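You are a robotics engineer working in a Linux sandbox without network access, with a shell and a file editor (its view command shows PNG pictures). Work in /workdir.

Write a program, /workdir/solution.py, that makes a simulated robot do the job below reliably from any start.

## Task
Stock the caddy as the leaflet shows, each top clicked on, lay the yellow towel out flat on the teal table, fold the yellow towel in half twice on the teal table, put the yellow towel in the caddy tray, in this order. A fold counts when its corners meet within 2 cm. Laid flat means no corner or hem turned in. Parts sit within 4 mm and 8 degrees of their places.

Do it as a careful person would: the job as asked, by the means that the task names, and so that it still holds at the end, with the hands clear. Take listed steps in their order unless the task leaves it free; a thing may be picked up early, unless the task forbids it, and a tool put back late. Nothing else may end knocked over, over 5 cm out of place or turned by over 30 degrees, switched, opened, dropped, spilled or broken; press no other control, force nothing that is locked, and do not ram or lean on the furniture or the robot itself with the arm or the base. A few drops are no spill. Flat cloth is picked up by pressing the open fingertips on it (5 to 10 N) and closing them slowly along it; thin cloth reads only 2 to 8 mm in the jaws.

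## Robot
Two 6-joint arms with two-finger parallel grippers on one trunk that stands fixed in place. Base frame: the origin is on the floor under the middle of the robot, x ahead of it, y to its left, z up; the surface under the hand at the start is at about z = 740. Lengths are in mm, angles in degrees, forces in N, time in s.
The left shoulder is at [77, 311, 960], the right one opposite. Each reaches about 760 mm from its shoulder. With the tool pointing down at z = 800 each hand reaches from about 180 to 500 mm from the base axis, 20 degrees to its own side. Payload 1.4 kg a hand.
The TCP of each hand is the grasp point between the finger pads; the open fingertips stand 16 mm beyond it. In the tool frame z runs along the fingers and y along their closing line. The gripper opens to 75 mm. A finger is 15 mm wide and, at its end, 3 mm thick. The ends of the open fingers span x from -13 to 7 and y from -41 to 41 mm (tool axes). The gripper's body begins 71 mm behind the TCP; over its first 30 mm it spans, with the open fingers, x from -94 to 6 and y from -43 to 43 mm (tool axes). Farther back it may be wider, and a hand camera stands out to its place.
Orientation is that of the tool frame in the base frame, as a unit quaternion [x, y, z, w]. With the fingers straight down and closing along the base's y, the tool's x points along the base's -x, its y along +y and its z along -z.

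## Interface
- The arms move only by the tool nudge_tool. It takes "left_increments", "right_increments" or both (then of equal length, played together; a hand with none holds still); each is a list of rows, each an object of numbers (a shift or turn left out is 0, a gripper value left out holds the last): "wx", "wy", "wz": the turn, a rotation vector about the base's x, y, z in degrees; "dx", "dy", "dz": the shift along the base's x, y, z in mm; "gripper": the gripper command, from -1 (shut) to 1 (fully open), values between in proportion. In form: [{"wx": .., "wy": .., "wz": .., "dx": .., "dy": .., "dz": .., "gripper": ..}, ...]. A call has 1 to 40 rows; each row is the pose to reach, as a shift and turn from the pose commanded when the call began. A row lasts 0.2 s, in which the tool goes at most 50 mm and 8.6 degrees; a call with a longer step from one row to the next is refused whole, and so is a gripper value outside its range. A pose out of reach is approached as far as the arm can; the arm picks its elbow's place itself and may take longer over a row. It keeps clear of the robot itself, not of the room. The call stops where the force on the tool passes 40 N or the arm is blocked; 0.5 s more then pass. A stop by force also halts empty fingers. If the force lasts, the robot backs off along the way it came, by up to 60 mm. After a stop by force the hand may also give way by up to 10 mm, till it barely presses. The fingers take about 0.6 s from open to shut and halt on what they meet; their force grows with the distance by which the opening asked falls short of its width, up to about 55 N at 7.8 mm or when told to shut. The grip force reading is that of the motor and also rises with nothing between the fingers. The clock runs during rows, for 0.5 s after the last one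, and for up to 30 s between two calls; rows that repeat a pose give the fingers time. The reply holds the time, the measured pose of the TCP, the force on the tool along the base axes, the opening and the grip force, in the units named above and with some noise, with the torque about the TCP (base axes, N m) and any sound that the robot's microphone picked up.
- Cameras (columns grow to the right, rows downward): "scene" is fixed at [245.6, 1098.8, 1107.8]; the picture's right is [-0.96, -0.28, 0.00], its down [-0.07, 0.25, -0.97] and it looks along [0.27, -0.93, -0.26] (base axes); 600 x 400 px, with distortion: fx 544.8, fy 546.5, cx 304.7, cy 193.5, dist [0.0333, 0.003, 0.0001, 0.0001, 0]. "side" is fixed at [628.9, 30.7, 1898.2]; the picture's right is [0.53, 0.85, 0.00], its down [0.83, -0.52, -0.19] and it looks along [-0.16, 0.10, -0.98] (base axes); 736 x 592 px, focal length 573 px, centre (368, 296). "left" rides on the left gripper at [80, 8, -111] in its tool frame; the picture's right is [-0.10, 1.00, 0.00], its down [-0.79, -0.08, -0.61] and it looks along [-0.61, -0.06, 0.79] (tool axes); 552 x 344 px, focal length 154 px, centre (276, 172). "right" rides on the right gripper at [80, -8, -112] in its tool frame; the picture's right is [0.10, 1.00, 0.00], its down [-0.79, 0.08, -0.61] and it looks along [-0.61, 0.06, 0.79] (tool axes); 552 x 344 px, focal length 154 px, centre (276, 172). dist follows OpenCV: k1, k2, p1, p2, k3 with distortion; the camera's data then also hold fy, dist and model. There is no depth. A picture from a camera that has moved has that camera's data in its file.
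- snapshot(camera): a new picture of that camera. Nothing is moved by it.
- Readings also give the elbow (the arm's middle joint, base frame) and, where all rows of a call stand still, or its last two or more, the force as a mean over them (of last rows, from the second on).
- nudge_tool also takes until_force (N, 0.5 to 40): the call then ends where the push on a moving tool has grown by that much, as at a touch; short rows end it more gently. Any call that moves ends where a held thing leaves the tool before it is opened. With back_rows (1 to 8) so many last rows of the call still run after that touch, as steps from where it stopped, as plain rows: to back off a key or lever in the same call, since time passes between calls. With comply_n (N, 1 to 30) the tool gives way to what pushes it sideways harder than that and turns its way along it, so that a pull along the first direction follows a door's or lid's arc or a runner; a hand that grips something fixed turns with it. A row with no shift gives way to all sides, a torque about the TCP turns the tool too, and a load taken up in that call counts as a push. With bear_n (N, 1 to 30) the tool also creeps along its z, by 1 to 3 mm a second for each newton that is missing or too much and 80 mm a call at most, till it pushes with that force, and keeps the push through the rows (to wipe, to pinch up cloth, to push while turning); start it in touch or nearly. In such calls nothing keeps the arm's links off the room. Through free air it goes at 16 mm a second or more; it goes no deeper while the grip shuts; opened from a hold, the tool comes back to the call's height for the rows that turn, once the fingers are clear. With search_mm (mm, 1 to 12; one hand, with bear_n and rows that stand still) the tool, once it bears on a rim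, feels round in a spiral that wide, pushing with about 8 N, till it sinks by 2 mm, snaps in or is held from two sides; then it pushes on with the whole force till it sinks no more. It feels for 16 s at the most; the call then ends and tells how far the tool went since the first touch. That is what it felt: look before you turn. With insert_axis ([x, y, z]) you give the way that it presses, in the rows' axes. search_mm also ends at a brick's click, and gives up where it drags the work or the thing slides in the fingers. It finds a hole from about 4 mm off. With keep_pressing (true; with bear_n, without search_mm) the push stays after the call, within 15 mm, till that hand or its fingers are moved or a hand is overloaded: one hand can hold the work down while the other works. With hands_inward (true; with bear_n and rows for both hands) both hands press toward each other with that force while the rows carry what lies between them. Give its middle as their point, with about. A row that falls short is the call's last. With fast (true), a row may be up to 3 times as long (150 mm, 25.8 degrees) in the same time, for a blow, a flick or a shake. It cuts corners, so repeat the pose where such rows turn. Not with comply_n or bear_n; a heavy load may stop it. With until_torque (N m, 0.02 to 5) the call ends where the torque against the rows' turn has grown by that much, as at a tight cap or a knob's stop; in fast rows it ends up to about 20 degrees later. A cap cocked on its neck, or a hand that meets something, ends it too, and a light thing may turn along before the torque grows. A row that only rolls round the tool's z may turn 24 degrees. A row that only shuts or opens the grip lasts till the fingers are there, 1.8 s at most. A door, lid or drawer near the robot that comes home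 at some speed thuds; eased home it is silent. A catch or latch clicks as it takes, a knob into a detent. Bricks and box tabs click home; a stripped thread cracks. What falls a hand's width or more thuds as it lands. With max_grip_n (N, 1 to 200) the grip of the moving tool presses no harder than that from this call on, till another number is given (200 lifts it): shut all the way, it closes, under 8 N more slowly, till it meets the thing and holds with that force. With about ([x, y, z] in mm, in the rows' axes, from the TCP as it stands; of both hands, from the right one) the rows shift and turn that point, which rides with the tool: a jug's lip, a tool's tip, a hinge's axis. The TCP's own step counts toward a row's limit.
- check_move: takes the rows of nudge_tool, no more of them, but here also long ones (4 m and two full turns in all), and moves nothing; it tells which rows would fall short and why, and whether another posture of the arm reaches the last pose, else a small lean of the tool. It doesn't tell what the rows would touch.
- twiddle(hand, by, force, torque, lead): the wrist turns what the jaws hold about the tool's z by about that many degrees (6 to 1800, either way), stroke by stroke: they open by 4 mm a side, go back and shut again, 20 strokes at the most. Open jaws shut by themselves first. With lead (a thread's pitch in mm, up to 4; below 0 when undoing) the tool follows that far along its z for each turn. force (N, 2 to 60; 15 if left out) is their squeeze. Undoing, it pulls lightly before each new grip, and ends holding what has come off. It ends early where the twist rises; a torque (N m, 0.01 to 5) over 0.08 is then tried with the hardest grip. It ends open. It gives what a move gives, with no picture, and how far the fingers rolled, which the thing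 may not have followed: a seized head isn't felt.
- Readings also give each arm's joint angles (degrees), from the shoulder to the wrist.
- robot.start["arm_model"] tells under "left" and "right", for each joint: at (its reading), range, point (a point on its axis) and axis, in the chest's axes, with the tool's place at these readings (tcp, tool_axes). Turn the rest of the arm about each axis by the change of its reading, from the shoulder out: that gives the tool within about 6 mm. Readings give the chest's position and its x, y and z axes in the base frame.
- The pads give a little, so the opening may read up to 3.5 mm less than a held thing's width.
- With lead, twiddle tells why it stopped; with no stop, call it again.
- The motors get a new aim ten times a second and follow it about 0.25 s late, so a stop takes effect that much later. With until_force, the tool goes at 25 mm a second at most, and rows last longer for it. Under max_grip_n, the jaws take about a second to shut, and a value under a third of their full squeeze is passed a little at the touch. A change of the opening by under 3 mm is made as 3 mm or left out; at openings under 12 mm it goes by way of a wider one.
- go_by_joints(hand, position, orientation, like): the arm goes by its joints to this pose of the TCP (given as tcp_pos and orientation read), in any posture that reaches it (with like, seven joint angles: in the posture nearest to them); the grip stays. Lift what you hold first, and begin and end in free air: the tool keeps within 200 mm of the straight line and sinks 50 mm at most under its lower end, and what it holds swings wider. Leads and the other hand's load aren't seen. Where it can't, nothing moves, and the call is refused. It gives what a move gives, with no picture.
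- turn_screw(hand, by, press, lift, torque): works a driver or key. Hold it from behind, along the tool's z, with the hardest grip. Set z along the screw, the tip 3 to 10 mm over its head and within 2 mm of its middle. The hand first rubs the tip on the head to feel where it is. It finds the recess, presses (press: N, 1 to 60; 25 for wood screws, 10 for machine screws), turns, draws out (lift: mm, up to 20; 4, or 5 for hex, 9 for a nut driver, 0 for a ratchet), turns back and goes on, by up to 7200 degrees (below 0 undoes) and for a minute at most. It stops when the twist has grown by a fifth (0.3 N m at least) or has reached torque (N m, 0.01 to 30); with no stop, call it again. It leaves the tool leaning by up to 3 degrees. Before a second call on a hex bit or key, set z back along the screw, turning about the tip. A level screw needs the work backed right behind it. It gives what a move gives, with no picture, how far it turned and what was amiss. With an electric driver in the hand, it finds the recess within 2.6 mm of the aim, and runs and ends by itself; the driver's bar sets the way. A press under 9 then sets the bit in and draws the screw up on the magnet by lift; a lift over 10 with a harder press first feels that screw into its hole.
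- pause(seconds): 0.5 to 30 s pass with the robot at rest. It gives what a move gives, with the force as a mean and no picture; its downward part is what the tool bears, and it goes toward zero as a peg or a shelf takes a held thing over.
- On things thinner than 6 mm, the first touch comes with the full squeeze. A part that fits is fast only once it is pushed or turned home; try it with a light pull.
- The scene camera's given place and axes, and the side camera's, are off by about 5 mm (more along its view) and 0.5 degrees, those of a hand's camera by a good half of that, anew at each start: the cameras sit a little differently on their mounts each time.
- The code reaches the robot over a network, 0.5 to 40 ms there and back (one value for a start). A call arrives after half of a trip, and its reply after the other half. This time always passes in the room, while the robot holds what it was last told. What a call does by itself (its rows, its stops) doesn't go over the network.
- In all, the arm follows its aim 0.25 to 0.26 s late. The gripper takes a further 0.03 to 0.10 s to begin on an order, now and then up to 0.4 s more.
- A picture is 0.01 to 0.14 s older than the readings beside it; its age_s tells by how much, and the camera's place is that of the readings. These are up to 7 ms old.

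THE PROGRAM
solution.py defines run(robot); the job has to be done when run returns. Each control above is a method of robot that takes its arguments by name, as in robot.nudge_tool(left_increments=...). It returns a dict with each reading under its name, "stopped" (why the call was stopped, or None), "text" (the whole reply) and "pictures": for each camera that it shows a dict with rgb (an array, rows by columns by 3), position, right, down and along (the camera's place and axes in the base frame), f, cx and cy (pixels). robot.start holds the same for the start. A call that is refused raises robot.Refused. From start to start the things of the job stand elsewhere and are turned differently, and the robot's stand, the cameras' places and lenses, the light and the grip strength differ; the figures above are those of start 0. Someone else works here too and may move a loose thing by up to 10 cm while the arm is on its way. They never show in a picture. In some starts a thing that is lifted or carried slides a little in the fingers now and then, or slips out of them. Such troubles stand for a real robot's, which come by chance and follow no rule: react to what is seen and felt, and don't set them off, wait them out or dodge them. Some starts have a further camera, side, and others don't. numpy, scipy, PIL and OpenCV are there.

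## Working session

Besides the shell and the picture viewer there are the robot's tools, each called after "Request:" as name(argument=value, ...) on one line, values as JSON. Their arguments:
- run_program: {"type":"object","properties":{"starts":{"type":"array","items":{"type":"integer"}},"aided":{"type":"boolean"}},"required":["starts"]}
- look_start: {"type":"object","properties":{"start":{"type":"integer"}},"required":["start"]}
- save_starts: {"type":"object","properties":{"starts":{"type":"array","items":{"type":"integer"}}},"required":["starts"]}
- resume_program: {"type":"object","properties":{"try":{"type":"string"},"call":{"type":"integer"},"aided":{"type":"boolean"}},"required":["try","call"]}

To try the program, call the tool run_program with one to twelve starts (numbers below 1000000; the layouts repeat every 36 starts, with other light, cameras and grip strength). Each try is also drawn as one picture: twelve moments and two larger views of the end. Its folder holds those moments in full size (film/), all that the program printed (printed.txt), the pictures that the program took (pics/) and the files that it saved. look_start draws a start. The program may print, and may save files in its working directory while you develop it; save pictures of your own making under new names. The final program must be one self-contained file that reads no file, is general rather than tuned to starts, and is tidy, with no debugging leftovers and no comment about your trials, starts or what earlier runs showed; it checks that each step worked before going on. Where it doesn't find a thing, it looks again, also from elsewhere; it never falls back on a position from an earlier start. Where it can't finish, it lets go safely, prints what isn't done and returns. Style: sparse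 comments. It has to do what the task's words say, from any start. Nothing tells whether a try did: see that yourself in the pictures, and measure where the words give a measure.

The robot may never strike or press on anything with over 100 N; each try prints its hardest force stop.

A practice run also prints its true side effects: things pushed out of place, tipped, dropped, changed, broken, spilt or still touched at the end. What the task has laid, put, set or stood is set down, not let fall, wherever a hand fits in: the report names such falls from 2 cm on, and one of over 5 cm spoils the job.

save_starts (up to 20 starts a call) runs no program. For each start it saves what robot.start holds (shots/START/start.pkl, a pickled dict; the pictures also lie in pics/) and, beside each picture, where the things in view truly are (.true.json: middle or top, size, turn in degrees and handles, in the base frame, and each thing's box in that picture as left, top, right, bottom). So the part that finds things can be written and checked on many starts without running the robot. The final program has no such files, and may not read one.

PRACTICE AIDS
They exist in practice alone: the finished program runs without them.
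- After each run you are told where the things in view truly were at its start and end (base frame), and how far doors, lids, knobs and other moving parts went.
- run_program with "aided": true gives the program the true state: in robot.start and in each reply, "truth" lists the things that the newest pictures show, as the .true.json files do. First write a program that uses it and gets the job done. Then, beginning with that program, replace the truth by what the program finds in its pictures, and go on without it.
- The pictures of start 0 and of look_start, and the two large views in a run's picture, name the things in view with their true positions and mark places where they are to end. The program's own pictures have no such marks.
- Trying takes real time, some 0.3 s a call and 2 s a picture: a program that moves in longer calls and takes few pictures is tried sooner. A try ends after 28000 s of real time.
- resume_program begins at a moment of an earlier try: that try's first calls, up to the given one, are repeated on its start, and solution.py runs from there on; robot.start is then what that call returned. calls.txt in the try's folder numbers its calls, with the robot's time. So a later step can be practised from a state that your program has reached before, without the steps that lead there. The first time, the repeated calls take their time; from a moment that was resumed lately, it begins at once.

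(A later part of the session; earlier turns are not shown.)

```bash
cd /workdir; cat src/h_shape.py src/e_motion.py
```

```text
def sharpness(rays):
    """How finely a camera resolves the table at the ends of these rays; 1 from 300 mm straight above."""
    return -300 * rays[..., 2] / (rays ** 2).sum(-1)


def edge_beyond(views, ends, outward, height, scale):
    """How far outward of a line's two ends the views show the cloth's edge, judged from so far along it; else nan."""
    stations, found = line(*ends, 80, 0.01), []
    points = np.dstack([stations[:, None] + np.arange(-28, 48)[:, None] * outward, np.full((80, 76), TABLE + height)])
    for view in views:
        values, seen = view.read(np.dstack([view.warmth(), view.teal]), points)
        cloth, teal = (values[..., 0] > 0.5) & (seen > 0.8), (values[..., 1] > 0.5) & (seen > 0.8)
        rows, steps = np.nonzero(cloth[:, :-9] & cloth[:, 3:-6] & ~cloth[:, 4:-5] & teal[:, 9:])
        found.append(np.c_[stations[rows], steps - 24.5, sharpness(points[rows, steps] - view.p)])
    found, offsets = np.vstack(found), []
    for end in ends:
        along, values = norm(found[:, :2] - end, axis=1) / scale, found[:, 2]
        J, weights = np.c_[np.ones(len(along)), along], np.exp(-along) * found[:, 3]
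        fit = np.array([np.median(values) if len(values) else 0, 0])
        for spread in (12, 6, 3, 3):
            trust = weights / (1 + ((values - J @ fit) / spread) ** 2)
            fit = np.linalg.solve(J.T @ (J * trust[:, None]) + np.diag([1e-6, 0.05 * trust.sum() + 0.1]), J.T @ (trust * values))
        offsets.append(fit[0] if trust.sum() > 0.6 else np.nan)
    return np.array(offsets)


class Shape:
    """The towel's outline on the table, pieced together from several views."""

    SIDE = 332.0
    STEP = 2.0

    def __init__(self, views, grid, height=6.5):
        self.grid, points = grid, grid.points(height)
        total, weight, bare = 0.0, 1e-4, 0.0
        for view in views:
            warm, known = view.warmth(), cv2.dilate(np.maximum(view.teal, view.cloth()), disc(1))
            values, seen = view.read(np.dstack([warm * known, known, cv2.erode(view.teal, disc(2))]), points)
            under, sure = view.read(np.dstack([warm * known, known]), grid.points(1))
            trust = seen * sharpness(points - view.p) ** 4
            cloth = np.minimum(values[..., 0], 1 - sure * (under[..., 1] - under[..., 0]))
            total, weight = total + trust * cloth, weight + trust * values[..., 1]
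            bare = np.maximum(bare, values[..., 2] * (trust > 0.01))
        self.known = weight > 0.01
        self.cover = blur(total / weight * (1 - bare) * self.known, 0.7)
        count, labels, stats, _ = cv2.connectedComponentsWithStats(np.uint8(self.cover > 0.5))
        self.mask = np.zeros(labels.shape, np.uint8)
        self.area, self.outline = 0.0, np.zeros((0, 2))
        if count > 1:
            contours = cv2.findContours(np.uint8(labels == 1 + np.argmax(stats[1:, 4])), cv2.RETR_EXTERNAL,
                                        cv2.CHAIN_APPROX_NONE)[0]
            cv2.drawContours(self.mask, contours, 0, 1, -1)
            self.area = self.mask.sum() * grid.step ** 2
        if self.area > 1500:
            self.outline = self.trace(contours[0][:, 0, ::-1] * grid.step + grid.low)

    @property
    def centre(self):
        return self.grid.xy[self.mask > 0].mean(0).astype(float)

    def hidden(self):
        """The points of the outline beyond which nothing was seen."""
        sure = cv2.erode(np.float32(self.known), disc(3), borderValue=0)
        return self.outline[sample(sure, self.grid.cells(self.outline) + 0.5) < 0.5]

    def agrees(self, view, xy):
        """Whether a new view shows the towel round that place as it was."""
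        points = self.grid.points(3)[norm(self.grid.xy - xy, axis=2) < 110]
        inside = sample(blur(self.mask, 3), self.grid.cells(points[:, :2]) + 0.5)
        (teal, seen), cloth = view.read(view.teal, points), view.read(view.cloth(), points)[0]
        shares = [(seen * part * wrong).sum() / ((seen * part).sum() + 50)
                  for part, wrong in ((inside > 0.95, teal), (inside < 0.05, cloth))]
        note("agrees", np.array(shares) * 100)  #dev
        return shares[0] < 0.1 and shares[1] < 0.3

    def trace(self, cells):
        """The outline, anticlockwise and evenly spaced."""
        if cv2.contourArea(np.float32(cells), True) < 0:
            cells = cells[::-1]
        smooth = sum(np.roll(cells, k, 0) for k in range(-2, 3)) / 5
        along = unit(np.roll(smooth, -1, 0) - np.roll(smooth, 1, 0))
        outward = np.c_[along[:, 1], -along[:, 0]]
        offsets = np.arange(-4, 5.1, 0.5)
        cover = sample(self.cover, self.grid.cells(smooth[:, None] + offsets[:, None] * outward[:, None]) + 0.5)
        points = smooth + (offsets[0] - 0.25 + 0.5 * (cover > 0.5).sum(1))[:, None] * outward
        points = np.r_[points, points[:1]]
        length = np.r_[0, np.cumsum(norm(np.diff(points, axis=0), axis=1))]
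        stations = np.arange(0, length[-1], self.STEP)
        return np.c_[np.interp(stations, length, points[:, 0]), np.interp(stations, length, points[:, 1])]

    def run(self, index, way, longest=340.0):
        """The line along which the outline leaves a corner, and how far it keeps to a line."""
        points = self.outline[(index + way * np.arange(3, int(longest / self.STEP))) % len(self.outline)]
        centre = points[:14].mean(0)
        along = np.linalg.svd(points[:14] - centre)[2][0]
        along *= np.sign(along @ (points[13] - points[0]))
        count = 14
        while count < len(points):
            chord = unit(points[count] - points[0])
            if np.abs((points[:count] - points[0]) @ [chord[1], -chord[0]]).max() > 2.5 + 0.05 * count:
                break
            count += 1
        return centre, along, self.STEP * (count + 2)

    def corners(self, widest=140.0):
        """The outline's convex corners, anticlockwise."""
        points, found = self.outline, []
        ahead, behind = (unit(np.roll(points, k, 0) - points) for k in (-10, 10))
        angles = np.degrees(np.arctan2(cross(ahead, behind), (ahead * behind).sum(1))) % 360
        least = np.min([np.roll(angles, k) for k in range(-10, 11)], axis=0)
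        for index in np.nonzero((angles <= least) & (angles < widest))[0]:
            (a, onward, first), (b, back, second) = self.run(index, 1), self.run(index, -1)
            meet = a + onward * cross(b - a, back) / max(cross(onward, back), 0.1)
            found.append(Corner(meet if norm(meet - points[index]) < 7 else points[index], (onward, back),
                                (first, second), norm(meet - points[index]), index))
        return found

    def quad(self):
        """The four corners that span most of the outline."""
        quads = itertools.combinations(self.corners(), 4)
        return max(quads, key=lambda quad: cv2.contourArea(np.float32([c.xy for c in quad])), default=None)

    def box(self):
        """The corners of the least rectangle round the outline."""
        points = cv2.boxPoints(cv2.minAreaRect(np.float32(self.outline))).astype(float) if len(self.outline) else []
        return [Corner(points[k - 1], unit(points[[k, k - 2]] - points[k - 1])) for k in range(len(points))]

    def measure(self):
        """The quad, its sides' lengths and how far the outline strays from it."""
        quad = self.quad()
        if quad is None:
            return None, np.zeros(4), np.inf
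        points = np.array([corner.xy for corner in quad])
        polygon = np.float32(points)
        stray = max(abs(cv2.pointPolygonTest(polygon, tuple(point), True)) for point in self.outline)
        return quad, norm(np.roll(points, -1, 0) - points, axis=1), stray


class Corner:
    """A corner of the outline, with its two edges, how far they run straight and how much it is rounded off."""

    def __init__(self, xy, edges, lengths=(0, 0), blunt=0.0, index=0):
        self.xy, self.edges, self.lengths, self.blunt, self.index = xy, edges, lengths, blunt, index
        self.inward = unit(edges[0] + edges[1])
        self.angle = np.degrees(np.arccos(np.clip(edges[0] @ edges[1], -1, 1)))

    @property
    def bite(self):
        """How deep to pinch it: a clean corner needs little, and then comes out of the jaws without creases."""
        return 29.0 if self.likeness > 0.6 and min(self.lengths) > 70 else 36.0

    @property
    def likeness(self):
        """How much it looks like one of the towel's own corners, from 0 to 1."""
        return np.exp(-((self.angle - 88) / 28) ** 2) * (0.6 + 0.4 * min(*self.lengths, 150) / 150)


def clearance(poses, opening, obstacles, held=None, table=True):
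    points = hand_points(opening)
    if held:
        points = np.vstack([points, held.kind.clouds[0][::3] @ held.axes.T + held.origin])
    points = np.array([p + points @ R.T for p, R in poses])
    wrist = points[:, (hand_points(opening)[:, 2] < -30).nonzero()[0], 2].min() - TABLE
    return min([wrist] * table + [obstacle.gap(points).min() for obstacle in obstacles])


def apart(first, second):
    return norm(first[:, None] - second, axis=2).min()


def glide(start, end, count):
    """Even steps from one (place, attitude, opening) to another."""
    swing = turn_of(end[1] @ start[1].T)
    return [(start[0] + t * (end[0] - start[0]), turn(t * swing) @ start[1], start[2] + t * (end[2] - start[2]))
            for t in np.linspace(0, 1, count + 1)[1:]]


def rows_for(start, end, pace):
    return max(norm(end[0] - start[0]) / pace, np.degrees(norm(turn_of(end[1] @ start[1].T))) / 8, 1)


class Step:
    """A pose to go to, the opening to have there and the force to push with; pace is in mm a row."""

    def __init__(self, p, R, opening=None, force=None, pace=45.0, rows=1):
        self.p, self.R, self.opening = np.array(p, float), R, opening
        self.force, self.pace, self.rows = force, pace, rows


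class Arm:
    def __init__(self, rig, side):
        self.rig, self.side = rig, side
        self.sign = 1 if side == "left" else -1
        self.model = Model(rig.robot.start, side)
        self.aim = self.model.chain(self.q)[:2]
        self.asked, self.held = OPEN, None

    @property
    def q(self):
        """The joint readings, sharpened by the finer reading of the tool's place."""
        q = np.radians(self.rig.readings[self.side + "_joint angles"])[Model.JOINTS]
        got, _, points, axes = self.model.chain(q)
        J = np.cross(axes, got - points)
        return q + J @ np.linalg.solve(J.T @ J + 4e4 * np.eye(3), self.rig.readings[self.side + "_tcp_pos"] - got)

    @property
    def width(self):
        return self.rig.readings[self.side + "_grip_width"]

    @property
    def force(self):
        return np.array(self.rig.readings[self.side + "_contact_force"])

    def pose(self):
        return self.model.tool(self.q)

    def radial(self, xy):
        return bearing(np.asarray(xy)[:2] - self.model.base[:2])

    def trust_readings(self):
        """Counts the next move from where the hand is, so that it makes up for the joints' lag."""
        self.aim = self.model.chain(self.q)[:2]

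    def move(self, *steps, **options):
        return self.rig.move({self: steps}, **options)

    def arc(self, start, end, count=None):
        """Poses from one to another, swinging round the arm's base."""
        base, polar = self.model.base[:2], []
        for p, R in (start, end):
            angle = self.radial(p)
            polar.append((np.array([norm(p[:2] - base), angle, p[2]]), turn(-np.radians(angle) * UP) @ R))
        (a, first), (b, last) = polar
        rolls = [np.radians(wrap(bearing(R[:, 1]) - 90)) for R in (first, last)]
        first, last = turn(-rolls[0] * UP) @ first, turn(-rolls[1] * UP) @ last
        count = count or int(np.ceil(max(norm(end[0] - start[0]) / 85, abs(rolls[1] - rolls[0]) / 0.25, 1)))
        poses = []
        for t in np.linspace(0, 1, count + 1)[1:]:
            radius, angle, z = a + t * (b - a)
            yaw = np.radians(angle) + rolls[0] + t * (rolls[1] - rolls[0])
            poses.append((np.r_[base + radius * heading(angle), z],
                          turn(yaw * UP) @ turn(t * turn_of(last @ first.T)) @ first))
        return poses

    def within_reach(self, p, R, pull=0.0, bend=35.0):
        inward = -np.r_[heading(self.radial(p)), 0]
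        pull = min(pull, max(norm((p - self.model.base)[:2]) - 260, 0))
        for shift in (0, 15, 30, 50, 75, 100, 140, -20, -40):
            if self.model.reaches(p + (pull + shift) * inward, R, bend):
                return p + (pull + shift) * inward
        return None

    def swung(self, R, xy, degrees):
        """The attitude with its fingers swung away from the arm's base."""
        return swung(R, heading(self.radial(xy)), degrees)

    def raised(self, p, R, height, pull):
        for frame, degrees in itertools.product((R, attitude(bearing(R[:, 1]) - 90)), (0, 15, 30)):
            frame = self.swung(frame, p, degrees)
            place = self.within_reach(np.r_[p[:2], height], frame, pull)
            if place is not None:
                return place, frame
        return None

    def route(self, p, R, obstacles, opening=None):
        """Steps up, over and down to a pose, as low as the obstacles allow."""
        start, options = self.pose(), []
        width = self.width if self.held else max(self.width, opening or 0)
        for pull, rise in [(pull, rise) for pull in (0, 70, 140) for rise in (0, 20, 40, 65, 95, 130)]:
            height = max(start[0][2], p[2]) + rise
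            ends = [self.raised(*pose, height, pull) for pose in (start, (p, R))]
            if None in ends:
                continue
            poses = [ends[0], *self.arc(*ends), (p, R)]
            dense = [ends[0], *self.arc(*ends, 4 * len(poses)), *((at, R) for at in line(ends[1][0], p, 5)[1:3])]
            room = min(clearance(dense, width, obstacles, self.held), 14)
            options.append((room - 0.01 * len(options), poses))
            if room == 14:
                break
        room, poses = max(options, key=lambda option: option[0], default=(-1, None))
        note("route room", room, len(options)) if room < 13 else None  #dev
        if room < min(clearance([start], width, obstacles, self.held) - 8, 0) or poses is None:
            raise Failure("no free way for the %s hand" % self.side)
        if norm(poses[0][0] - start[0]) < 1 and np.allclose(poses[0][1], start[1]):
            poses = poses[1:]
        if len(poses) > 1 and norm(poses[-2][0] - p) < 1 and np.allclose(poses[-2][1], R):
            poses = poses[:-1]
        pace = 35 if self.held else 45
        return [Step(*pose, None if k == 0 and len(poses) > 1 else opening, pace=pace) for k, pose in enumerate(poses)]

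    def settle(self, p, R, within=1.0, tries=2):
        for _ in range(tries):
            at, frame = self.pose()
            if norm(at - p) < within and norm(turn_of(R @ frame.T)) < 0.01:
                break
            self.trust_readings()
            self.move(Step(p, R))

    def snap(self):
        if self.q[2] < np.radians(50):
            self.rig.call("pause", seconds=1.5)
        picture = self.rig.call("snapshot", camera=self.side)["pictures"][self.side]
        return View(self.model, self.q, self.width, picture)


class Rig:
    def __init__(self, robot):
        self.robot, self.readings, self.heard = robot, dict(robot.start), ""
        self.left, self.right = self.arms = [Arm(self, "left"), Arm(self, "right")]

    def call(self, name, **arguments):
        reply = getattr(self.robot, name)(**arguments)
        self.readings.update(reply)
        self.heard += str(reply.get("heard", ""))
        return reply

    def move(self, plans, rest=1, **options):
        """Plays the arms' steps side by side. Returns why it stopped short, or None."""
        tracks = {arm: [(*arm.aim, arm.asked)] for arm in plans}
        for steps in zip(*plans.values()):
            legs = [(track[-1], (*arm.model.command(step.p, step.R, step.force),
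                                 track[-1][2] if step.opening is None else step.opening))
                    for (arm, track), step in zip(tracks.items(), steps)]
            count = np.ceil(max(max(rows_for(*leg, step.pace), step.rows) for step, leg in zip(steps, legs)))
            for track, leg in zip(tracks.values(), legs):
                track += glide(*leg, int(count))
        return self.play({arm: arm.model.attainable(track[1:]) for arm, track in tracks.items()}, rest, options)

    def play(self, tracks, rest, options):
        tracks, setbacks = {arm: track + track[-1:] * rest for arm, track in tracks.items()}, 0
        while any(tracks.values()):
            chunks = {arm: [(*arm.aim, arm.asked)] for arm in tracks}
            for items in zip(*tracks.values()):
                count = np.ceil(max(rows_for(chunk[-1], item, 48) - 0.01 for chunk, item in zip(chunks.values(), items)))
                for chunk, item in zip(chunks.values(), items):
                    chunk += glide(chunk[-1], item, int(count))
            rows = {arm.side + "_increments": [self.row(arm, *item) for item in chunk[1:41]] for arm, chunk in chunks.items()}
            reply = self.call("nudge_tool", **rows, **options)
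            short = dict(re.findall(r"(left|right) hand out of reach.*?row (\d+)", reply["text"]))
            played = min(map(int, short.values()), default=40)
            for arm, chunk in chunks.items():
                p, R, arm.asked = chunk[:played + 1][-1]
                arm.aim, tracks[arm] = (p, R), chunk[played + 1:][2 * len(short):] or chunk[played + 1:][-1:]
                if arm.side in short or reply["stopped"]:
                    arm.trust_readings()
            setbacks += bool(short)
            note("short", [l[60:] for l in reply["text"].splitlines() if "out of reach" in l]) if short else None  #dev
            if reply["stopped"] or setbacks > 4:
                note("stopped:", reply["stopped"])  #dev
                return reply["stopped"] or "out of reach"
        return None

    @staticmethod
    def row(arm, p, R, opening):
        values = [*(p - arm.aim[0]), *np.degrees(turn_of(R @ arm.aim[1].T)), np.clip(2 * opening / OPEN - 1, -1, 1)]
        return dict(zip(("dx", "dy", "dz", "wx", "wy", "wz", "gripper"), map(float, values)))

    def swing(self, goals, opening=None):
        """Takes hands that are clear of the table's things to their poses."""
        starts = {arm: arm.pose() for arm in goals}
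        count = max(len(arm.arc(starts[arm], goal)) for arm, goal in goals.items())
        for arm in goals:
            arm.trust_readings()
        return self.move({arm: [Step(p, R, opening) for p, R in arm.arc(starts[arm], goal, count)]
                          for arm, goal in goals.items()})
```

```bash
cd /workdir; cat src/f_look.py src/y_main.py src/z_dev.py; cat build.py ed.py mk.sh
```

```text
class Cell:
    """The robot and what it knows: looking, finding things and getting about."""

    # x, y, height, yaw, tilt and lean of the left hand and of the right hand.
    SURVEY = [((310, 300, 250, 0, 0, 0), (320, -290, 250, 0, 0, 0)),
              ((350, 390, 200, -45, 0, 15), (330, -80, 220, 60, 15, 0)),
              ((390, 270, 160, 70, 0, -25), (450, -60, 190, 20, 25, 5)),
              ((320, 190, 160, 25, -8, 10), (290, -130, 170, 105, 0, -15)),
              ((490, 130, 200, -15, 28, 0), (420, -230, 170, -50, -5, 25)),
              ((420, -10, 190, -45, 22, 0), (270, -380, 200, 50, 0, 0)),
              ((270, 130, 180, -95, -5, 10), (500, -300, 220, 30, 25, -15))]

    def __init__(self, robot):
        self.rig = Rig(robot)
        self.left, self.right = self.arms = self.rig.arms
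        self.scene = Scene(arm.model for arm in self.arms)

    def other(self, arm):
        return self.right if arm is self.left else self.left

    def survey(self):
        views = {arm: [View(arm.model, arm.q, arm.width, self.rig.robot.start["pictures"][arm.side])]
                 for arm in self.arms}
        for poses in self.SURVEY:
            self.rig.swing({arm: (at_height(pose, pose[2]), attitude(*pose[3:])) for arm, pose in zip(self.arms, poses)})
            for arm in self.arms:
                views[arm].append(arm.snap())
        scene, every = self.scene, views[self.left] + views[self.right]
        scene.caddy = Caddy.search(views[self.left]) or Caddy.search(every, range(-40, 50, 10))
        if scene.caddy is None:
            raise Failure("the caddy is not in sight")
        rim = scene.caddy.world(rings([(150, 25)]))
        for arm in self.arms:
            fit_fingers(views[arm])
            for view in sorted(views[arm], key=lambda view: -view.sees(rim).sum() / norm(view.p - rim.mean(0))):
                view.place()
                scene.add(view)
            for view in views[arm]:
                view.place()
                view.mask_hand()
            scene.find_table([view for view in every if view.marks])
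        scene.leaflet, scene.towel = Leaflet.search(every), Heap.search(every)
        for name in KINDS:
            self.spot(name, every, self.table_grid())
        for view in every:
            scene.register(view)
        scene.views = [view for view in every if view.marks]
        scene.kept = len(scene.views)
        scene.adjust(3)
        for view in every:
            view.forget()
        self.report("survey")  #dev

    def near_edge(self):
        edge = self.scene.edges.get("near")
        return edge.xy[0] if edge else self.scene.caddy.xy[0] - Caddy.HALF[0]

    def table_grid(self, around=None, reach=170):
        left = self.scene.edges["left"].xy[1] if "left" in self.scene.edges else 650.0
        low, high = np.array([self.near_edge(), -650.0]), np.array([self.near_edge() + 640, min(left, 650)])
        if around is not None:
            low, high = np.maximum(low, around - reach), np.minimum(high, around + reach)
        return Grid(low, high, 3)

    def spot(self, name, views, grid):
        scene = self.scene
        clouds = [cloud for part in scene.parts.values() if part.name != name for cloud in part.clouds()]
        part = Part.search(name, [view.without(clouds) for view in views], grid,
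                           scene.obstacles(scene.parts.get(name), scene.towel, Trunk))
        if part:
            scene.parts[name] = part
        return part

    def look(self, arm):
        view = arm.snap()
        self.take_in(arm, view)
        return view

    def take_in(self, arm, view):
        clear = view.clear.copy()
        if arm.held:
            arm.held.cover(view, view.clear, 0, 3)
        self.scene.add(view)
        view.clear = clear

    def go(self, arm, p, R, opening=None, but=()):
        if norm((self.other(arm).pose()[0] - p)[:2]) < 400 or (self.other(arm).pose()[0][1] - p[1]) * arm.sign > -300:
            self.park(self.other(arm))
        arm.trust_readings()
        return arm.move(*arm.route(p, R, self.scene.obstacles(*but), opening))

    def routes(self, goals):
        """Routes of equal length for the hands, and how near they come to each other."""
        routes = {arm: arm.route(*goal, self.scene.obstacles(), OPEN) for arm, goal in goals.items()}
        count = max(map(len, routes.values()))
        routes = {arm: steps + steps[-1:] * (count - len(steps)) for arm, steps in routes.items()}
        bodies = [[arm.model.body(step.p, step.R) for step in routes[arm]] if arm in routes
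                  else [arm.model.body(*arm.pose())] * count for arm in self.arms]
        return routes, min(map(apart, *bodies))

    def go_together(self, goals):
        routes, room = self.routes(goals)
        if room < 25 + 35 * (len(goals) == 1):
            for arm in self.arms:
                self.park(arm)
            routes = self.routes(goals)[0]
        for arm in goals:
            arm.trust_readings()
        return self.rig.move(routes)

    def park(self, arm):
        p, R = at_height((250, 430 * arm.sign), 200), attitude(20 * arm.sign)
        if norm(arm.pose()[0] - p) > 30:
            arm.trust_readings()
            arm.move(*arm.route(p, R, self.scene.obstacles()))

    def vantage(self, arm, xy, distance, turned=0.0):
        """A free pose from which the arm's camera has the place in sight."""
        yaw = arm.radial(xy) + turned
        for tilt in (0, 10, 20, 30, 40, 50):
            R = attitude(yaw, tilt)
            p = at_height(xy, 0) - distance * R[:, 2]
            p[2] = max(p[2], TABLE + 135)
            if arm.model.reaches(p, R, 48) and clearance([(p, R)], OPEN, self.scene.obstacles()) > 15:
                return p, R
        return None

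    def nearest_arm(self, xy):
        return min(self.arms, key=lambda arm: norm(xy - arm.model.base[:2]))

    def seek(self, name):
        """Looks for a part round the place where it was last seen, and then all over the table."""
        old = self.scene.parts.get(name)
        last = self.scene.caddy.xy - [0, 280] if old is None else old.xy
        views = []
        for shift in ((0, 0), (-90, -110), (110, 100), (110, -110), (-90, 110), (40, -300), (240, 0), (-40, 330)):
            xy = np.maximum(last + shift, [self.near_edge() + 70, -600])
            arm = self.nearest_arm(xy)
            pose = self.vantage(arm, xy, 190)
            if pose:
                self.go(arm, *pose, OPEN)
                views.append(self.look(arm))
                part = self.spot(name, views, self.table_grid()) or self.spot(name, views[-1:], self.table_grid())
                if part:
                    return part
        raise Failure("the %s is not to be found" % name)

    def check_caddy(self, arm, view):
        """Whether the caddy is where it was; if not, finds it again."""
        view = view.without([cloud for part in self.scene.parts.values() for cloud in part.clouds()])
        if arm.held:
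            arm.held.cover(view, view.clear, 0, 3)
        hits, count = support(view, Landmark.match(self.scene.caddy, view, 3), 1.5)
        note("caddy support", hits, count)  #dev
        if count < 12 or hits > 0.35 * count:
            return True
        self.seek_caddy(arm)
        return False

    def recheck_caddy(self, view):
        """Finds the caddy in a view that doesn't show it where it was."""
        if all(mark[0] is not self.scene.caddy for mark in view.marks):
            note("caddy not marked")  #dev
            self.find_caddy([view])

    def find_caddy(self, views):
        scene, old = self.scene, self.scene.caddy
        caddy = Caddy.search(views, np.degrees(old.pose[2]) + np.arange(-30, 31, 3)) if views else None
        if caddy:
            caddy.filled, scene.caddy = old.filled, caddy
            caddy.refine(views)
            for part in scene.parts.values():
                if part.foot > 0:
                    part.pose[:2] = caddy.world(old.local(part.origin))[:2]
        return caddy

    def seek_caddy(self, arm):
        views = []
        for shift, turned in (((-30, -40), 0), ((-60, 60), -25), ((0, -140), 30)):
            pose = self.vantage(arm, self.scene.caddy.xy + shift, 240, turned)
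            if pose:
                self.go(arm, *pose)
                views.append(arm.snap())
        if not self.find_caddy(views):
            raise Failure("the caddy is not to be found")
        for view in views:
            self.take_in(arm, view)

    def withdraw(self):
        """Sets down what a hand still holds, and takes the hands clear."""
        for arm in self.arms:
            if arm.held or arm.asked < 20:
                p, R = arm.pose()
                arm.trust_readings()
                arm.move(Step(*tip_pose(p + tip_of(R), 0, R), pace=5), until_force=12)
                (p, R), arm.held = arm.pose(), None
                arm.move(Step(p, R, min(arm.width + 20, OPEN), rows=4), Step(p + 80 * UP, R, pace=15))
            self.park(arm)


def run(robot):
    cell, left = Cell(robot), ["stock the caddy", "lay the towel flat, fold it twice and put it in the tray"]
    try:
        cell.survey()
        for worker in (Stocker, Folder):
            worker(cell).run()
            left.pop(0)
    except (Failure, robot.Refused) as failure:
        print("Not done: %s (%s)." % ("; ".join(left), failure))
    try:
        cell.withdraw()
    except (Failure, robot.Refused) as failure:
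        print("The hands are not parked (%s)." % failure)


import os, pickle, time, traceback
DEV = {'t0': time.time(), 'log': None, 'n': 0, 'time': 0}
cv2.setNumThreads(1)
np.set_printoptions(precision=1, suppress=True, linewidth=200)


def note(*words):
    text = ' '.join('%.2f' % w if isinstance(w, (float, np.floating)) else str(w) for w in words)
    print('[%d %.0fs %.0fr]' % (DEV['n'], DEV['time'], time.time() - DEV['t0']), text, file=DEV['log'], flush=True)


def keep(name, rgb):
    if DEV['log'] or DEV.get('dir'):
        cv2.imwrite(os.path.join(DEV.get('dir', '.'), '%04d_%s.png' % (DEV['n'], name)), np.clip(rgb, 0, 255).astype(np.uint8)[..., ::-1])


class Recorder:
    def __init__(self, robot):
        self.robot, self.start, self.Refused = robot, robot.start, robot.Refused
        self.file = open('calls.pkl', 'wb'); DEV['log'] = open('notes.txt', 'w'); self.put('start', {}, robot.start)

    def put(self, name, args, reply):
        r = dict(reply)
        if 'truth' in r: DEV['truth'] = {t['name']: t for t in r['truth']}
        DEV['time'] = r.get('time', DEV['time'])
        r['pictures'] = {k: dict(p, rgb=cv2.imencode('.png', p['rgb'])[1]) for k, p in r.get('pictures', {}).items()}
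        pickle.dump((name, args, r), self.file); self.file.flush()

    def __getattr__(self, name):
        def call(**args):
            DEV['n'] += 1
            try: reply = getattr(self.robot, name)(**args)
            except self.Refused as e:
                self.put(name, args, {'refused': str(e)}); note('REFUSED', e); raise
            self.put(name, args, reply)
            return reply
        return call


_run = globals().get('run')


def run(robot):
    robot = Recorder(robot)
    try: globals().get('trial', _run)(robot)
    except Exception:
        note(traceback.format_exc()); print(traceback.format_exc()[-300:])


def variant(*values):
    try: return values[int(os.getcwd().split('start')[1].split('_')[0]) % len(values)]
    except Exception: return values[0]


NAMES = {'tin': 'wax tin', 'applicator': 'wax applicator', 'bottle': 'polish bottle', 'lid': 'wax tin lid', 'cap': 'polish cap', 'grip': 'applicator grip'}


def _offset(self):
    t = DEV.get('truth', {}).get('waxing caddy')
    if t and self.scene.caddy: DEV['off'] = np.r_[self.scene.caddy.xy - t['centre'][:2], 0]
    return DEV.get('off', np.zeros(3))


def _truth(self, name, foot, view=None, held=False):
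    t = DEV.get('truth', {}).get(NAMES[name])
    if not t: return ''
    return 'true-est %s tilt %s' % (np.r_[t['centre'][:2], t['centre'][2] - t['size'][2] / 2] + _offset(self) - foot, t.get('tilt'))


def _report(self, tag):
    s = self.scene
    note(tag, 'caddy', s.caddy.pose, 'off', _offset(self), 'leaflet', s.leaflet and s.leaflet.pose, {k: p.xy for k, p in s.parts.items()})


Cell.truth, Cell.report = _truth, _report


class _Out(pickle.Pickler):
    def persistent_id(self, obj):
        if isinstance(obj, type) and globals().get(obj.__name__) is obj: return obj.__name__
        if isinstance(obj, Recorder) or type(obj).__name__ == 'Replay': return 'robot'
        if isinstance(obj, np.ndarray) and obj.ndim > 1 and obj.size > 150000: return 'none'


def checkpoint(state, tag=''):
    if DEV['log']:
        with open('state_%04d.pkl' % DEV['n'], 'wb') as f: _Out(f).dump(state)
        note('checkpoint', tag)


def restore(path, robot):
    class In(pickle.Unpickler):
        def persistent_load(self, name): return robot if name == 'robot' else None if name == 'none' else globals()[name]
    DEV['n'] = int(path[-8:-4])
    return In(open(path, 'rb')).load()


def _towel(h):
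    t = DEV.get('truth', {}).get('yellow towel')
    return (np.array(t['own_corners']) + _offset(h.cell) - [0, 0, TABLE], t) if t else (None, None)


def true_corner(h, xy):
    c, t = _towel(h)
    if c is None: return ''
    k = int(np.argmin(norm(c[:, :2] - xy, axis=1)))
    return 'true %d at %s' % (k, np.r_[c[k, :2] - xy, c[k, 2]])


def _flat(c): return ' '.join('(%d %d %d)' % tuple(p) for p in c.round())


def held(h, grips, tag):
    for arm in grips: keep(tag.replace(' ', '') + '_' + arm.side, arm.snap().rgb)
    try: keep(tag.replace(' ', '') + '_scene', h.rig.call('snapshot', camera='scene')['pictures']['scene']['rgb']) if tag in ('taut', 'over', 'carried') else None
    except Exception: pass
    c, t = _towel(h)
    note(tag, [(arm.side, arm.width, (h.tip(arm) - [0, 0, TABLE]).round()) for arm in grips], '' if c is None else _flat(c))


def show(h, tag):
    c, t = _towel(h); s = h.shape
    g = Grid(h.last - 250, h.last + 250, 1.25)
    im = np.ascontiguousarray(np.clip(g.average(h.views, lambda v: v.rgb, 3, 0.001)[0], 0, 255).astype(np.uint8))
    f = lambda p: tuple(np.int32(g.cells(p[:2]) + .5))
    if tag != 'end':
        for p in s.outline: cv2.circle(im, f(p), 0, (255, 0, 0), -1)
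        for k in s.corners(160): cv2.putText(im, '%d' % k.angle, f(k.xy - 22 * k.inward + [4, -12]), 0, .4, (0, 0, 0))
    if c is not None:
        for k, p in enumerate(c): cv2.circle(im, f(p), 2, (0, 0, 255), 1); cv2.putText(im, '%d:%d' % (k, p[2]), f(p + [-8 * (k - 1.5), 4, 0]), 0, .35, (255, 255, 255))
        note(tag, _flat(c), 'open', t['lies_open'], 'top', t['top_z'] - TABLE, 'area', s.area / 332 ** 2, 'SPREAD', max(norm((a - b)[:2]) for a in c for b in c))
    keep(tag, im)
    if c is not None and t['lies_open'] < 0.6 and s.measure()[2] < 25 or tag == 'end':
        with open('views_%04d.pkl' % DEV['n'], 'wb') as f: pickle.dump([(np.uint8(v.rgb), np.uint8(v.clear), v.p, v.R, v.focal, v.centre) for v in h.views] + [[k.xy for k in s.quad() or []], c], f)
import sys,glob,re
def text(final=False,tail=None):
    s=''.join(open(f).read() for f in sorted(glob.glob('/workdir/src/[a-y]_*.py')))
    if final: return ''.join(l for l in s.splitlines(True) if '#dev' not in l)
    return s+open('/workdir/src/z_dev.py').read()+(open(tail).read() if tail else '')
if __name__=='__main__':
    a=sys.argv[1:]
    open('/workdir/solution.py','w').write(text('final' in a,a[0] if a and a[0]!='final' else None))
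def sub(path,a,b,count=1):
    path='/workdir/src/'+path; t=open(path).read(); assert a in t,(path,a); open(path,'w').write(t.replace(a,b,count))
def between(path,a,b,new):
    path='/workdir/src/'+path; t=open(path).read(); i=t.index(a); j=t.index(b,i) if b else len(t); open(path,'w').write(t[:i]+new+t[j:])
#!/bin/bash
# usage: mk.sh tail.py "k=v,..."
sed "s/PARAMS/$2/" $1 > /tmp/tail_now.py && python3 build.py /tmp/tail_now.py && python3 -m py_compile solution.py
```

```bash
cd /workdir; cat src/g_stock.py
```

```text
class Stocker:
    """Puts the bottle, the applicator and the tin into their wells, and clicks each one's top on."""

    PAIRS = (("bottle", "cap"), ("applicator", "grip"), ("tin", "lid"))
    OVERLAP = {"cap": 13.5, "grip": 10.0, "lid": 10.0}
    HOVER = 15.0
    SHIFTS = [(0, 0), (0, 0)] + [1.8 * heading(angle) for angle in (0, 180, 90, 270)]

    def __init__(self, cell):
        self.cell, self.scene, self.rig = cell, cell.scene, cell.rig

    def run(self):
        for base, top in self.PAIRS:
            self.install(base, None)
            self.install(top, base)

    def goal(self, name, base):
        """Where the part's foot ends, and the height at which it meets the rim."""
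        if base is None:
            well = self.scene.caddy.well(name)
            return at_height(well, Caddy.FLOOR + 3), well[2] + 1
        under = self.scene.parts[base]
        rim = under.origin[2] + under.kind.height
        return np.r_[under.xy, rim - self.OVERLAP[name]], rim

    def install(self, name, base):
        for _ in range(12):
            checkpoint(self, name)  #dev
            part = self.scene.parts.get(name) or self.cell.seek(name)
            plan = self.plan_direct(part, base)
            if plan is None:
                self.relay(part)
                continue
            arm, picking, placing = plan
            if self.pick(arm, part, picking) and self.seat(arm, name, base, placing):
                return
        raise Failure("the %s is not in its place" % name)

    def best_yaw(self, arm, kind, foot, tilt, opening, but, force=0.0, least=20.0):
        """The cheapest attitude with that tilt in which the arm can hold such a part there, and its cost."""
        obstacles, radial, options = self.scene.obstacles(*but), arm.radial(foot), []
        for turned in range(-90, 91, 15):
            R = attitude(radial + turned, tilt)
            p = foot + kind.grasp(R)
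            room, hidden = clearance([(p, R)], opening, obstacles), max(165 - (p + R @ arm.model.mount)[0], 0)
            if room > 2.5:
                options.append((abs(turned) / 9 + 3 * max(12 - room, 0) ** 1.3 + hidden, turned, p, R))
        best = (np.inf, None)
        for cost, _, p, R in sorted(options, key=lambda option: option[:2]):
            if cost >= best[0]:
                break
            room = clearance([arm.model.command(p, R, -force * UP)], opening, [Trunk], table=False) if force else 99
            bend = min(arm.model.bend(p, R), arm.model.bend(p + 45 * UP, R) + 6)
            cost += 1.2 * max(52 - bend, 0) + 8 * max(14 - room, 0)
            if bend > least and room > 4 and cost < best[0]:
                best = (cost, R)
        return best

    @staticmethod
    def gape(kind):
        return min(2 * kind.radius + 22, OPEN)

    def plan_direct(self, part, base):
        arm, foot, plans = self.cell.left, self.goal(part.name, base)[0], []
        for tilt in (0, 10, 20, 28, -10):
            first, picking = self.best_yaw(arm, part.kind, part.origin, tilt, self.gape(part.kind), [part], least=42)
            if picking is not None:
                second, placing = self.best_yaw(arm, part.kind, foot, tilt, 2 * part.kind.radius + 9,
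                                                [part, self.scene.parts.get(base)], 26 if base else 5)
                plans.append((first + second + 0.25 * abs(tilt), picking, placing))
        cost, picking, placing = min(plans, key=lambda plan: plan[0], default=(np.inf, None, None))
        note("direct", part.name, [round(plan[0], 1) for plan in plans])  #dev
        return (arm, picking, placing) if cost < np.inf else None

    def free_spots(self, part):
        """Places on the table with room round them that the left hand reaches nearly upright, the best first."""
        grid = Grid((self.cell.near_edge() + 55, -140), (560, 420), 15)
        room = np.min([thing.gap(grid.points(0)) for thing in self.scene.obstacles(part)], axis=0) - part.kind.radius
        reach = norm(grid.xy - self.cell.left.model.base[:2], axis=2)
        cost = 2 * np.maximum(60 - room, 0) + np.maximum(reach - 430, 0) + 0.15 * norm(grid.xy - part.xy, axis=2)
        cost[(room < 22) | (reach < 240) | (reach > 540) | (norm(grid.xy - part.xy, axis=2) < 40)] = np.inf
        spots = []
        while len(spots) < 8 and cost.min() < np.inf:
            spots.append(grid.best(-cost)[0])
            cost[norm(grid.xy - spots[-1], axis=2) < 45] = np.inf
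        return spots

    def relay(self, part):
        """Sets a part that is awkward to reach down on a better spot."""
        plans, spots = [], self.free_spots(part)
        for arm in self.cell.arms:
            for tilt in (0, 15, 25, 32, 38, 43, 48, 53, 58, -12, -20, -26):
                first, picking = self.best_yaw(arm, part.kind, part.origin, tilt, self.gape(part.kind), [part])
                for rank, xy in enumerate(spots if picking is not None else ()):
                    second, placing = self.best_yaw(arm, part.kind, at_height(xy, 0), tilt, self.gape(part.kind), [part])
                    if placing is not None:
                        plans.append((first + second + 0.4 * abs(tilt) + 2 * rank, arm, picking, placing, xy))
                        break
        if not plans:
            raise Failure("the %s is out of reach" % part.name)
        _, arm, picking, placing, xy = min(plans, key=lambda plan: plan[0])
        note("relay", part.name, arm.side, part.xy, xy, np.degrees(np.arccos(-picking[2, 2])))  #dev
        if self.pick(arm, part, picking):
            self.set_down(arm, xy, placing)

    def still_there(self, arm, part):
        """Looks at the part; where it has been moved, finds it again."""
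        view = arm.snap()
        self.scene.register(view)
        fresh = Part(part.name, part.xy)
        matched = fresh.refine([view])
        note("look", part.name, matched, fresh.xy - part.xy, self.cell.truth(part.name, fresh.origin, view))  #dev
        if matched > 0.45 and norm(fresh.xy - part.xy) < 4:
            self.cell.take_in(arm, view)
            return view, fresh
        del self.scene.parts[part.name]
        self.cell.take_in(arm, view)
        self.scene.parts[part.name] = part
        if not self.cell.spot(part.name, [view], self.cell.table_grid(part.xy)):
            self.cell.seek(part.name)
        return None, None

    def pick(self, arm, part, R):
        kind, opening = part.kind, self.gape(part.kind)
        above = max(45, kind.height - kind.tips + 12)
        p = part.origin + kind.grasp(R)
        hover = arm.within_reach(p + above * UP, R, bend=14)
        if hover is None or self.cell.go(arm, hover, R, opening) or not self.still_there(arm, part)[0]:
            return False
        p = part.origin + kind.grasp(R)
        arm.trust_readings()
        stopped = arm.move(Step(p + 25 * UP, R, pace=25), Step(p + 5 * UP, R, pace=12))
        view, fresh = (None, None) if stopped else self.still_there(arm, part)
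        if view is None:
            arm.move(Step(hover, R))
            return False
        p = arm.pose()[0] + fresh.origin + kind.grasp(R) - view.tool()[0]
        arm.trust_readings()
        arm.move(Step(p, R, 2 * kind.radius + 8, rows=2), rest=0)
        arm.settle(p, R, 1.5, 1)
        arm.move(Step(p, R, 2 * kind.radius - 4, rows=3), Step(p, R, 0.0), rest=2)
        note("shut", part.name, arm.width, arm.pose()[0] - p)  #dev
        if not -6 < arm.width - 2 * kind.radius < 3:
            arm.move(Step(p, R, OPEN, rows=3), Step(hover, R, pace=25))
            return False
        view = arm.snap()
        self.scene.register(view)
        matched = fresh.refine([view])
        arm.held = Held(fresh, view)
        note("held", matched, arm.held.origin, self.cell.truth(part.name, fresh.origin, view))  #dev
        del self.scene.parts[part.name]
        arm.move(Step(p + 15 * UP, R, pace=10), rest=0)
        return self.keeps(arm)

    def keeps(self, arm):
        """Whether the part is still in the jaws; if not, finds it again."""
        held = arm.held
        if -6 < arm.width - 2 * held.kind.radius < 3:
            return True
        note("LOST", held.name, arm.width)  #dev
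        p, R = arm.pose()
        arm.held, self.scene.parts[held.name] = None, Part(held.name, p)
        arm.move(Step(p + 30 * UP, R, OPEN, rows=3))
        self.cell.seek(held.name)
        return False

    def carry(self, arm, foot, R, but=()):
        for _ in range(3):
            stopped = self.cell.go(arm, foot - R @ arm.held.origin, R, but=but)
            if not self.keeps(arm):
                return False
            if not stopped:
                return True
        raise Failure("the %s hand is blocked" % arm.side)

    def release(self, arm, p, R):
        kind, arm.held = arm.held.kind, None
        arm.move(Step(p, R, rows=2), Step(p, R, 2 * kind.radius - 2, rows=1), Step(p, R, 2 * kind.radius + 9, rows=4),
                 Step(p, R), Step(p + (kind.height - kind.tips + 10) * UP, R, pace=12), rest=0)

    def set_down(self, arm, xy, R):
        name = arm.held.name
        if not self.carry(arm, at_height(xy, self.HOVER + 5), R):
            return
        view = arm.snap()
        arm.held.follow(view)
        p, R = self.aim(arm, view, at_height(xy, 0))[:2]
        arm.trust_readings()
        arm.move(Step(p + 6 * UP, R, pace=6), Step(p - 4 * UP, R, pace=3))
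        note("set down", arm.pose()[0] - p)  #dev
        arm.trust_readings()
        self.release(arm, arm.pose()[0] + 2 * UP, R)
        self.scene.parts[name] = Part(name, xy)

    def put_aside(self, arm):
        """Stands the held part on the table, to take a new hold of it."""
        held = arm.held
        tool = arm.pose()
        part, tilt = Part(held.name, held.pose(tool)[0]), np.degrees(np.arccos(-tool[1][2, 2]))
        for xy in self.free_spots(part):
            R = self.best_yaw(arm, held.kind, at_height(xy, 0), tilt, self.gape(held.kind), [])[1]
            if R is not None:
                return self.set_down(arm, xy, R)
        raise Failure("there is no room to put the %s down" % held.name)

    def aim(self, arm, view, foot):
        """The tool's pose that stands the held part upright on that spot, and how far it is off to the side."""
        (p, R), seen = arm.pose(), view.tool()
        origin, axes = arm.held.pose(seen)
        note("aim", (foot - origin), self.cell.truth(arm.held.name, origin, view, True))  #dev
        swing = turn(np.cross(axes[:, 2], UP))
        return p + foot - seen[0] - swing @ (origin - seen[0]), swing @ R, norm((foot - origin)[:2])

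    def line_up(self, arm, name, base, R, shift, arrived):
        """Lowers the held part by stages to just over its seat. Returns the tool's pose at the seat, and its depth."""
        gaps, checked = [10, 7, 5, 4], arrived
        while True:
            foot, rim = self.goal(name, base)
            if not arrived and not self.carry(arm, np.r_[foot[:2], rim + self.HOVER], R, [self.scene.parts.get(base)]):
                return None
            view = self.cell.look(arm)
            if not checked and not self.cell.check_caddy(arm, view):
                checked = True
                continue
            if not arm.held.follow(view):
                return self.put_aside(arm)
            foot, rim = self.goal(name, base)
            p, R, off = self.aim(arm, view, foot + np.r_[shift, 0])
            if not gaps or (len(gaps) < 3 and off < 1):
                return p, R, rim - foot[2]
            arrived = checked = True
            arm.trust_readings()
            arm.move(Step(p + (rim - foot[2] + gaps.pop(0)) * UP, R, pace=5))
            if not self.keeps(arm):
                return None

    def press(self, arm, p, R):
        """Pushes harder and harder till the top snaps on."""
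        for force in range(6, 31, 4):
            if "snap" in self.rig.heard or arm.move(Step(p, R, force=-force * UP, rows=3)):
                break
            note("push", force, arm.pose()[0] - p, arm.force, self.rig.heard)  #dev
        arm.move(Step(p, R, rows=3), rest=0)
        return "snap" in self.rig.heard

    def seat(self, arm, name, base, R):
        for attempt, shift in enumerate(self.SHIFTS):
            lined = self.line_up(arm, name, base, R, shift, attempt > 0)
            if lined is None:
                return False
            (p, R, depth), self.rig.heard = lined, ""
            arm.trust_readings()
            arm.move(Step(p - UP, R, pace=2.5))
            note("peck", shift, arm.pose()[0] - p, "depth", depth, arm.force)  #dev
            if not self.keeps(arm):
                return False
            if arm.pose()[0][2] > p[2] + depth - 4 and attempt >= (name != "grip"):
                self.rig.call("nudge_tool", left_increments=[{}] * 3, bear_n=10, search_mm=3, insert_axis=[0, 0, -1])
                arm.trust_readings()
                note("search", arm.pose()[0] - p, arm.force, self.rig.heard, self.rig.readings["text"].splitlines()[-3:])  #dev
            at = arm.pose()[0]
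            if at[2] < p[2] + depth - 4 and (base is None or self.press(arm, at, R)):
                self.release(arm, at, R)
                return self.confirm(arm, name, base)
            arm.move(Step(p + (depth + self.HOVER + 3) * UP, R, pace=6))
        self.put_aside(arm)
        return False

    def confirm(self, arm, name, base):
        """Looks whether the part sits in its place."""
        foot, (p, R) = self.goal(name, base)[0], arm.pose()
        height = foot[2] - TABLE if base else Caddy.FLOOR
        arm.move(Step(p + 15 * UP, R, 65))
        self.scene.caddy.filled.add(name)
        view, part = self.cell.look(arm), Part(name, foot, height)
        matched, off = part.refine([view], (3, 2, 2)), part.xy - foot[:2]
        note("placed", name, matched, off, self.cell.truth(name, part.origin, view))  #dev
        if base is None and (matched < 0.3 or norm(off) > 4):
            if self.cell.spot(name, [view], self.cell.table_grid(foot[:2])):
                self.scene.caddy.filled.discard(name)
                return False
        self.scene.parts[name] = Part(name, foot[:2] + off * min(0.6, 0.8 / (norm(off) + 1e-6)), height)
        return True
```

```bash
cd /workdir; for d in runs/032_*; do echo -n "$d "; grep -m1 "checkpoint pass" $d/notes.txt | cut -d']' -f1 | tr '\n' ' '; tail -1 $d/notes.txt | cut -d']' -f1; done; cat brief.py fs.py ff.py | head -70
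```

```text
runs/032_start38 [191 261s 605r  [-79.  74.
runs/032_start40 [187 254s 571r  [-82.  80.
runs/032_start47 [150 188s 498r  [-73.   79.9
runs/032_start49 [183 235s 573r  [-85.  80.
runs/032_start51 [204 281s 677r  [-85.1  74.2
runs/032_start52 [183 231s 545r [373 591s 1848r
runs/032_start53 [198 268s 658r  [-85.   79.9
runs/032_start56 [150 191s 488r  [-82.   80. 
runs/032_start58 [201 284s 709r [297 478s 1432r
runs/032_start63 [176 229s 535r  [-73.  80.
runs/032_start64 [200 257s 604r [400 639s 1949r
runs/032_start69 [182 249s 561r  [-82.  74.
import sys,re,glob
pat=re.compile(sys.argv[1]); W=int(sys.argv[2])
for d in sys.argv[3:]:
    lo=0;hi=10**9
    if ':' in d:
        d,r=d.split(':'); lo,hi=[int(x) if x else v for x,v in zip(r.split('-'),(0,10**9))]
    for run in sorted(glob.glob('runs/'+d),key=lambda s:(s.split('_')[0],int(s.split('start')[1]))):
        print('==',run[5:]); prev=None
        for l in open(run+'/notes.txt'):
            m=re.match(r'\[(\d+) \d+s \d+r\] (.*)',l)
            if not m: 
                if 'Error' in l or 'File' in l: print('   ',l.strip()[:W])
                continue
            n,t=int(m[1]),m[2]
            if not(lo<=n<=hi) or not pat.match(t): continue
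            t=re.sub(r'array|np\.float64','',t); t=re.sub(r'\s+',' ',t).replace('[ ','[').replace('., ',' ').replace('.])',']').replace("'",'').replace('([','[')
            if t[:5]=='short' and prev=='short': continue
            prev=t[:5]
            print(n,t[:W])
# corner offsets by layer: L1 near-left (bottom), L2 far-left, L3 far-right, L4 near-right (top)
import re,glob,sys,numpy as np
np.set_printoptions(precision=0,suppress=True,linewidth=220)
def pts(l): return np.array([list(map(float,x)) for x in re.findall(r'\((-?\d+) (-?\d+) (-?\d+)\)',l)])
f=lambda v:'%4d%4d'%tuple(np.round(v[:2]))
acc={}
for pat in sys.argv[1:]:
  for run in sorted(glob.glob('runs/'+pat),key=lambda s:(s.split('_')[0],int(s.split('start')[1]))):
    order=None; out=''; last=None
    for l in open(run+'/notes.txt'):
        if re.search(r'\] (shape|end) ',l):
            c=pts(l)
            if len(c)<4: continue
            last=c; op=float(re.search(r'open ([\d.]+)',l)[1])
            if order is None: continue
            c=c[order]
            if stage in('half','aside') and op>0.4:
                out+=' %s L%s R%s |'%(stage,f(c[1]-c[0]),f(c[2]-c[3])); acc.setdefault(stage,[]).append(np.r_[(c[1]-c[0])[:2],(c[2]-c[3])[:2]]); stage='aside'
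            elif op<0.4 or '] end' in l:
                tag='end' if '] end' in l else 'qu'; d=c-c[0]; sp=max(np.linalg.norm((a-b)[:2]) for a in c for b in c)
                out+=' %s %s,%s,%s z%d S%3d |'%(tag,f(d[1]),f(d[2]),f(d[3]),c[3,2],sp)
                if sp<45: acc.setdefault(tag,[]).append(d[1:,:2].ravel())
        if '] over ' in l and "'left'" in l and last is not None:
            near=np.argsort(last[:,0])[:2]; far=np.argsort(last[:,0])[2:]
            near=near[np.argsort(-last[near,1])]; far=far[np.argsort(-last[far,1])]
            order=[near[0],far[0],far[1],near[1]]; stage='half'; out+='\n   ' if out else ''
    print('%-12s'%run[5:].replace('start',''),out)
for k,v in acc.items(): print(k,len(v),'median',np.median(v,0),'std',np.std(v,0))
import re,glob,sys,numpy as np
np.set_printoptions(precision=0,suppress=True)
def pts(t): return np.array([[float(x) for x in m.split()] for m in re.findall(r'\((-?\d+ -?\d+ -?\d+)\)',t)])
for pat in sys.argv[1:]:
  for run in sorted(glob.glob('runs/'+pat)):
    L=[re.match(r'\[(\d+) \d+s \d+r\] (.*)',l) for l in open(run+'/notes.txt')]; L=[(int(m[1]),m[2]) for m in L if m]
    for i,(n,t) in enumerate(L):
        if not t.startswith('fold plans'): continue
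        before=[pts(x) for _,x in L[:i] if x.startswith('shape')][-1]
        seg=[]
        for _,x in L[i+1:]:
            seg.append(x)
            if x.startswith('shape'): break
        over=[x for x in seg if x.startswith('over')]
        if not over or not seg[-1].startswith('shape'): continue
        after=pts(seg[-1]); o=pts(over[0])
        tips=re.findall(r"'(left|right)', ([\d.]+), array\(\[([^\]]*)\]",over[0])
        for side,w,tip in tips:
            tip=np.array([float(x) for x in tip.split(',')])
            take=[x for x in seg if x.startswith('take '+side)][0]; arch=[x for x in seg if x.startswith('arch '+side)][0]
            k=int(re.search(r'true (\d)',take)[1]); nb=[(k+1)%4,(k-1)%4]; p=max(nb,key=lambda j:abs(before[j,0]-before[k,0]))
            yaw=re.search(r'yaw (\S+) tilt (\d+) al (\S+) bite (\d+)',take).groups(); a=arch.split()
            print(run[5:].replace('_start','/').ljust(7),side[0],'%4s %2s %s %s'%yaw,'tw %4d %4s %2s'%(float(a[3]),a[4],a[5]),'w',w,'low',before[p,:2],'tip',tip-[*before[p,:2],0],'top@over',o[k]-[*before[p,:2],0],'low moved',(o-before)[p,:2],(after-o)[p,:2],'top-low',after[k]-[*after[p,:2],0],int(np.hypot(*(after[k]-after[p])[:2])))
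```

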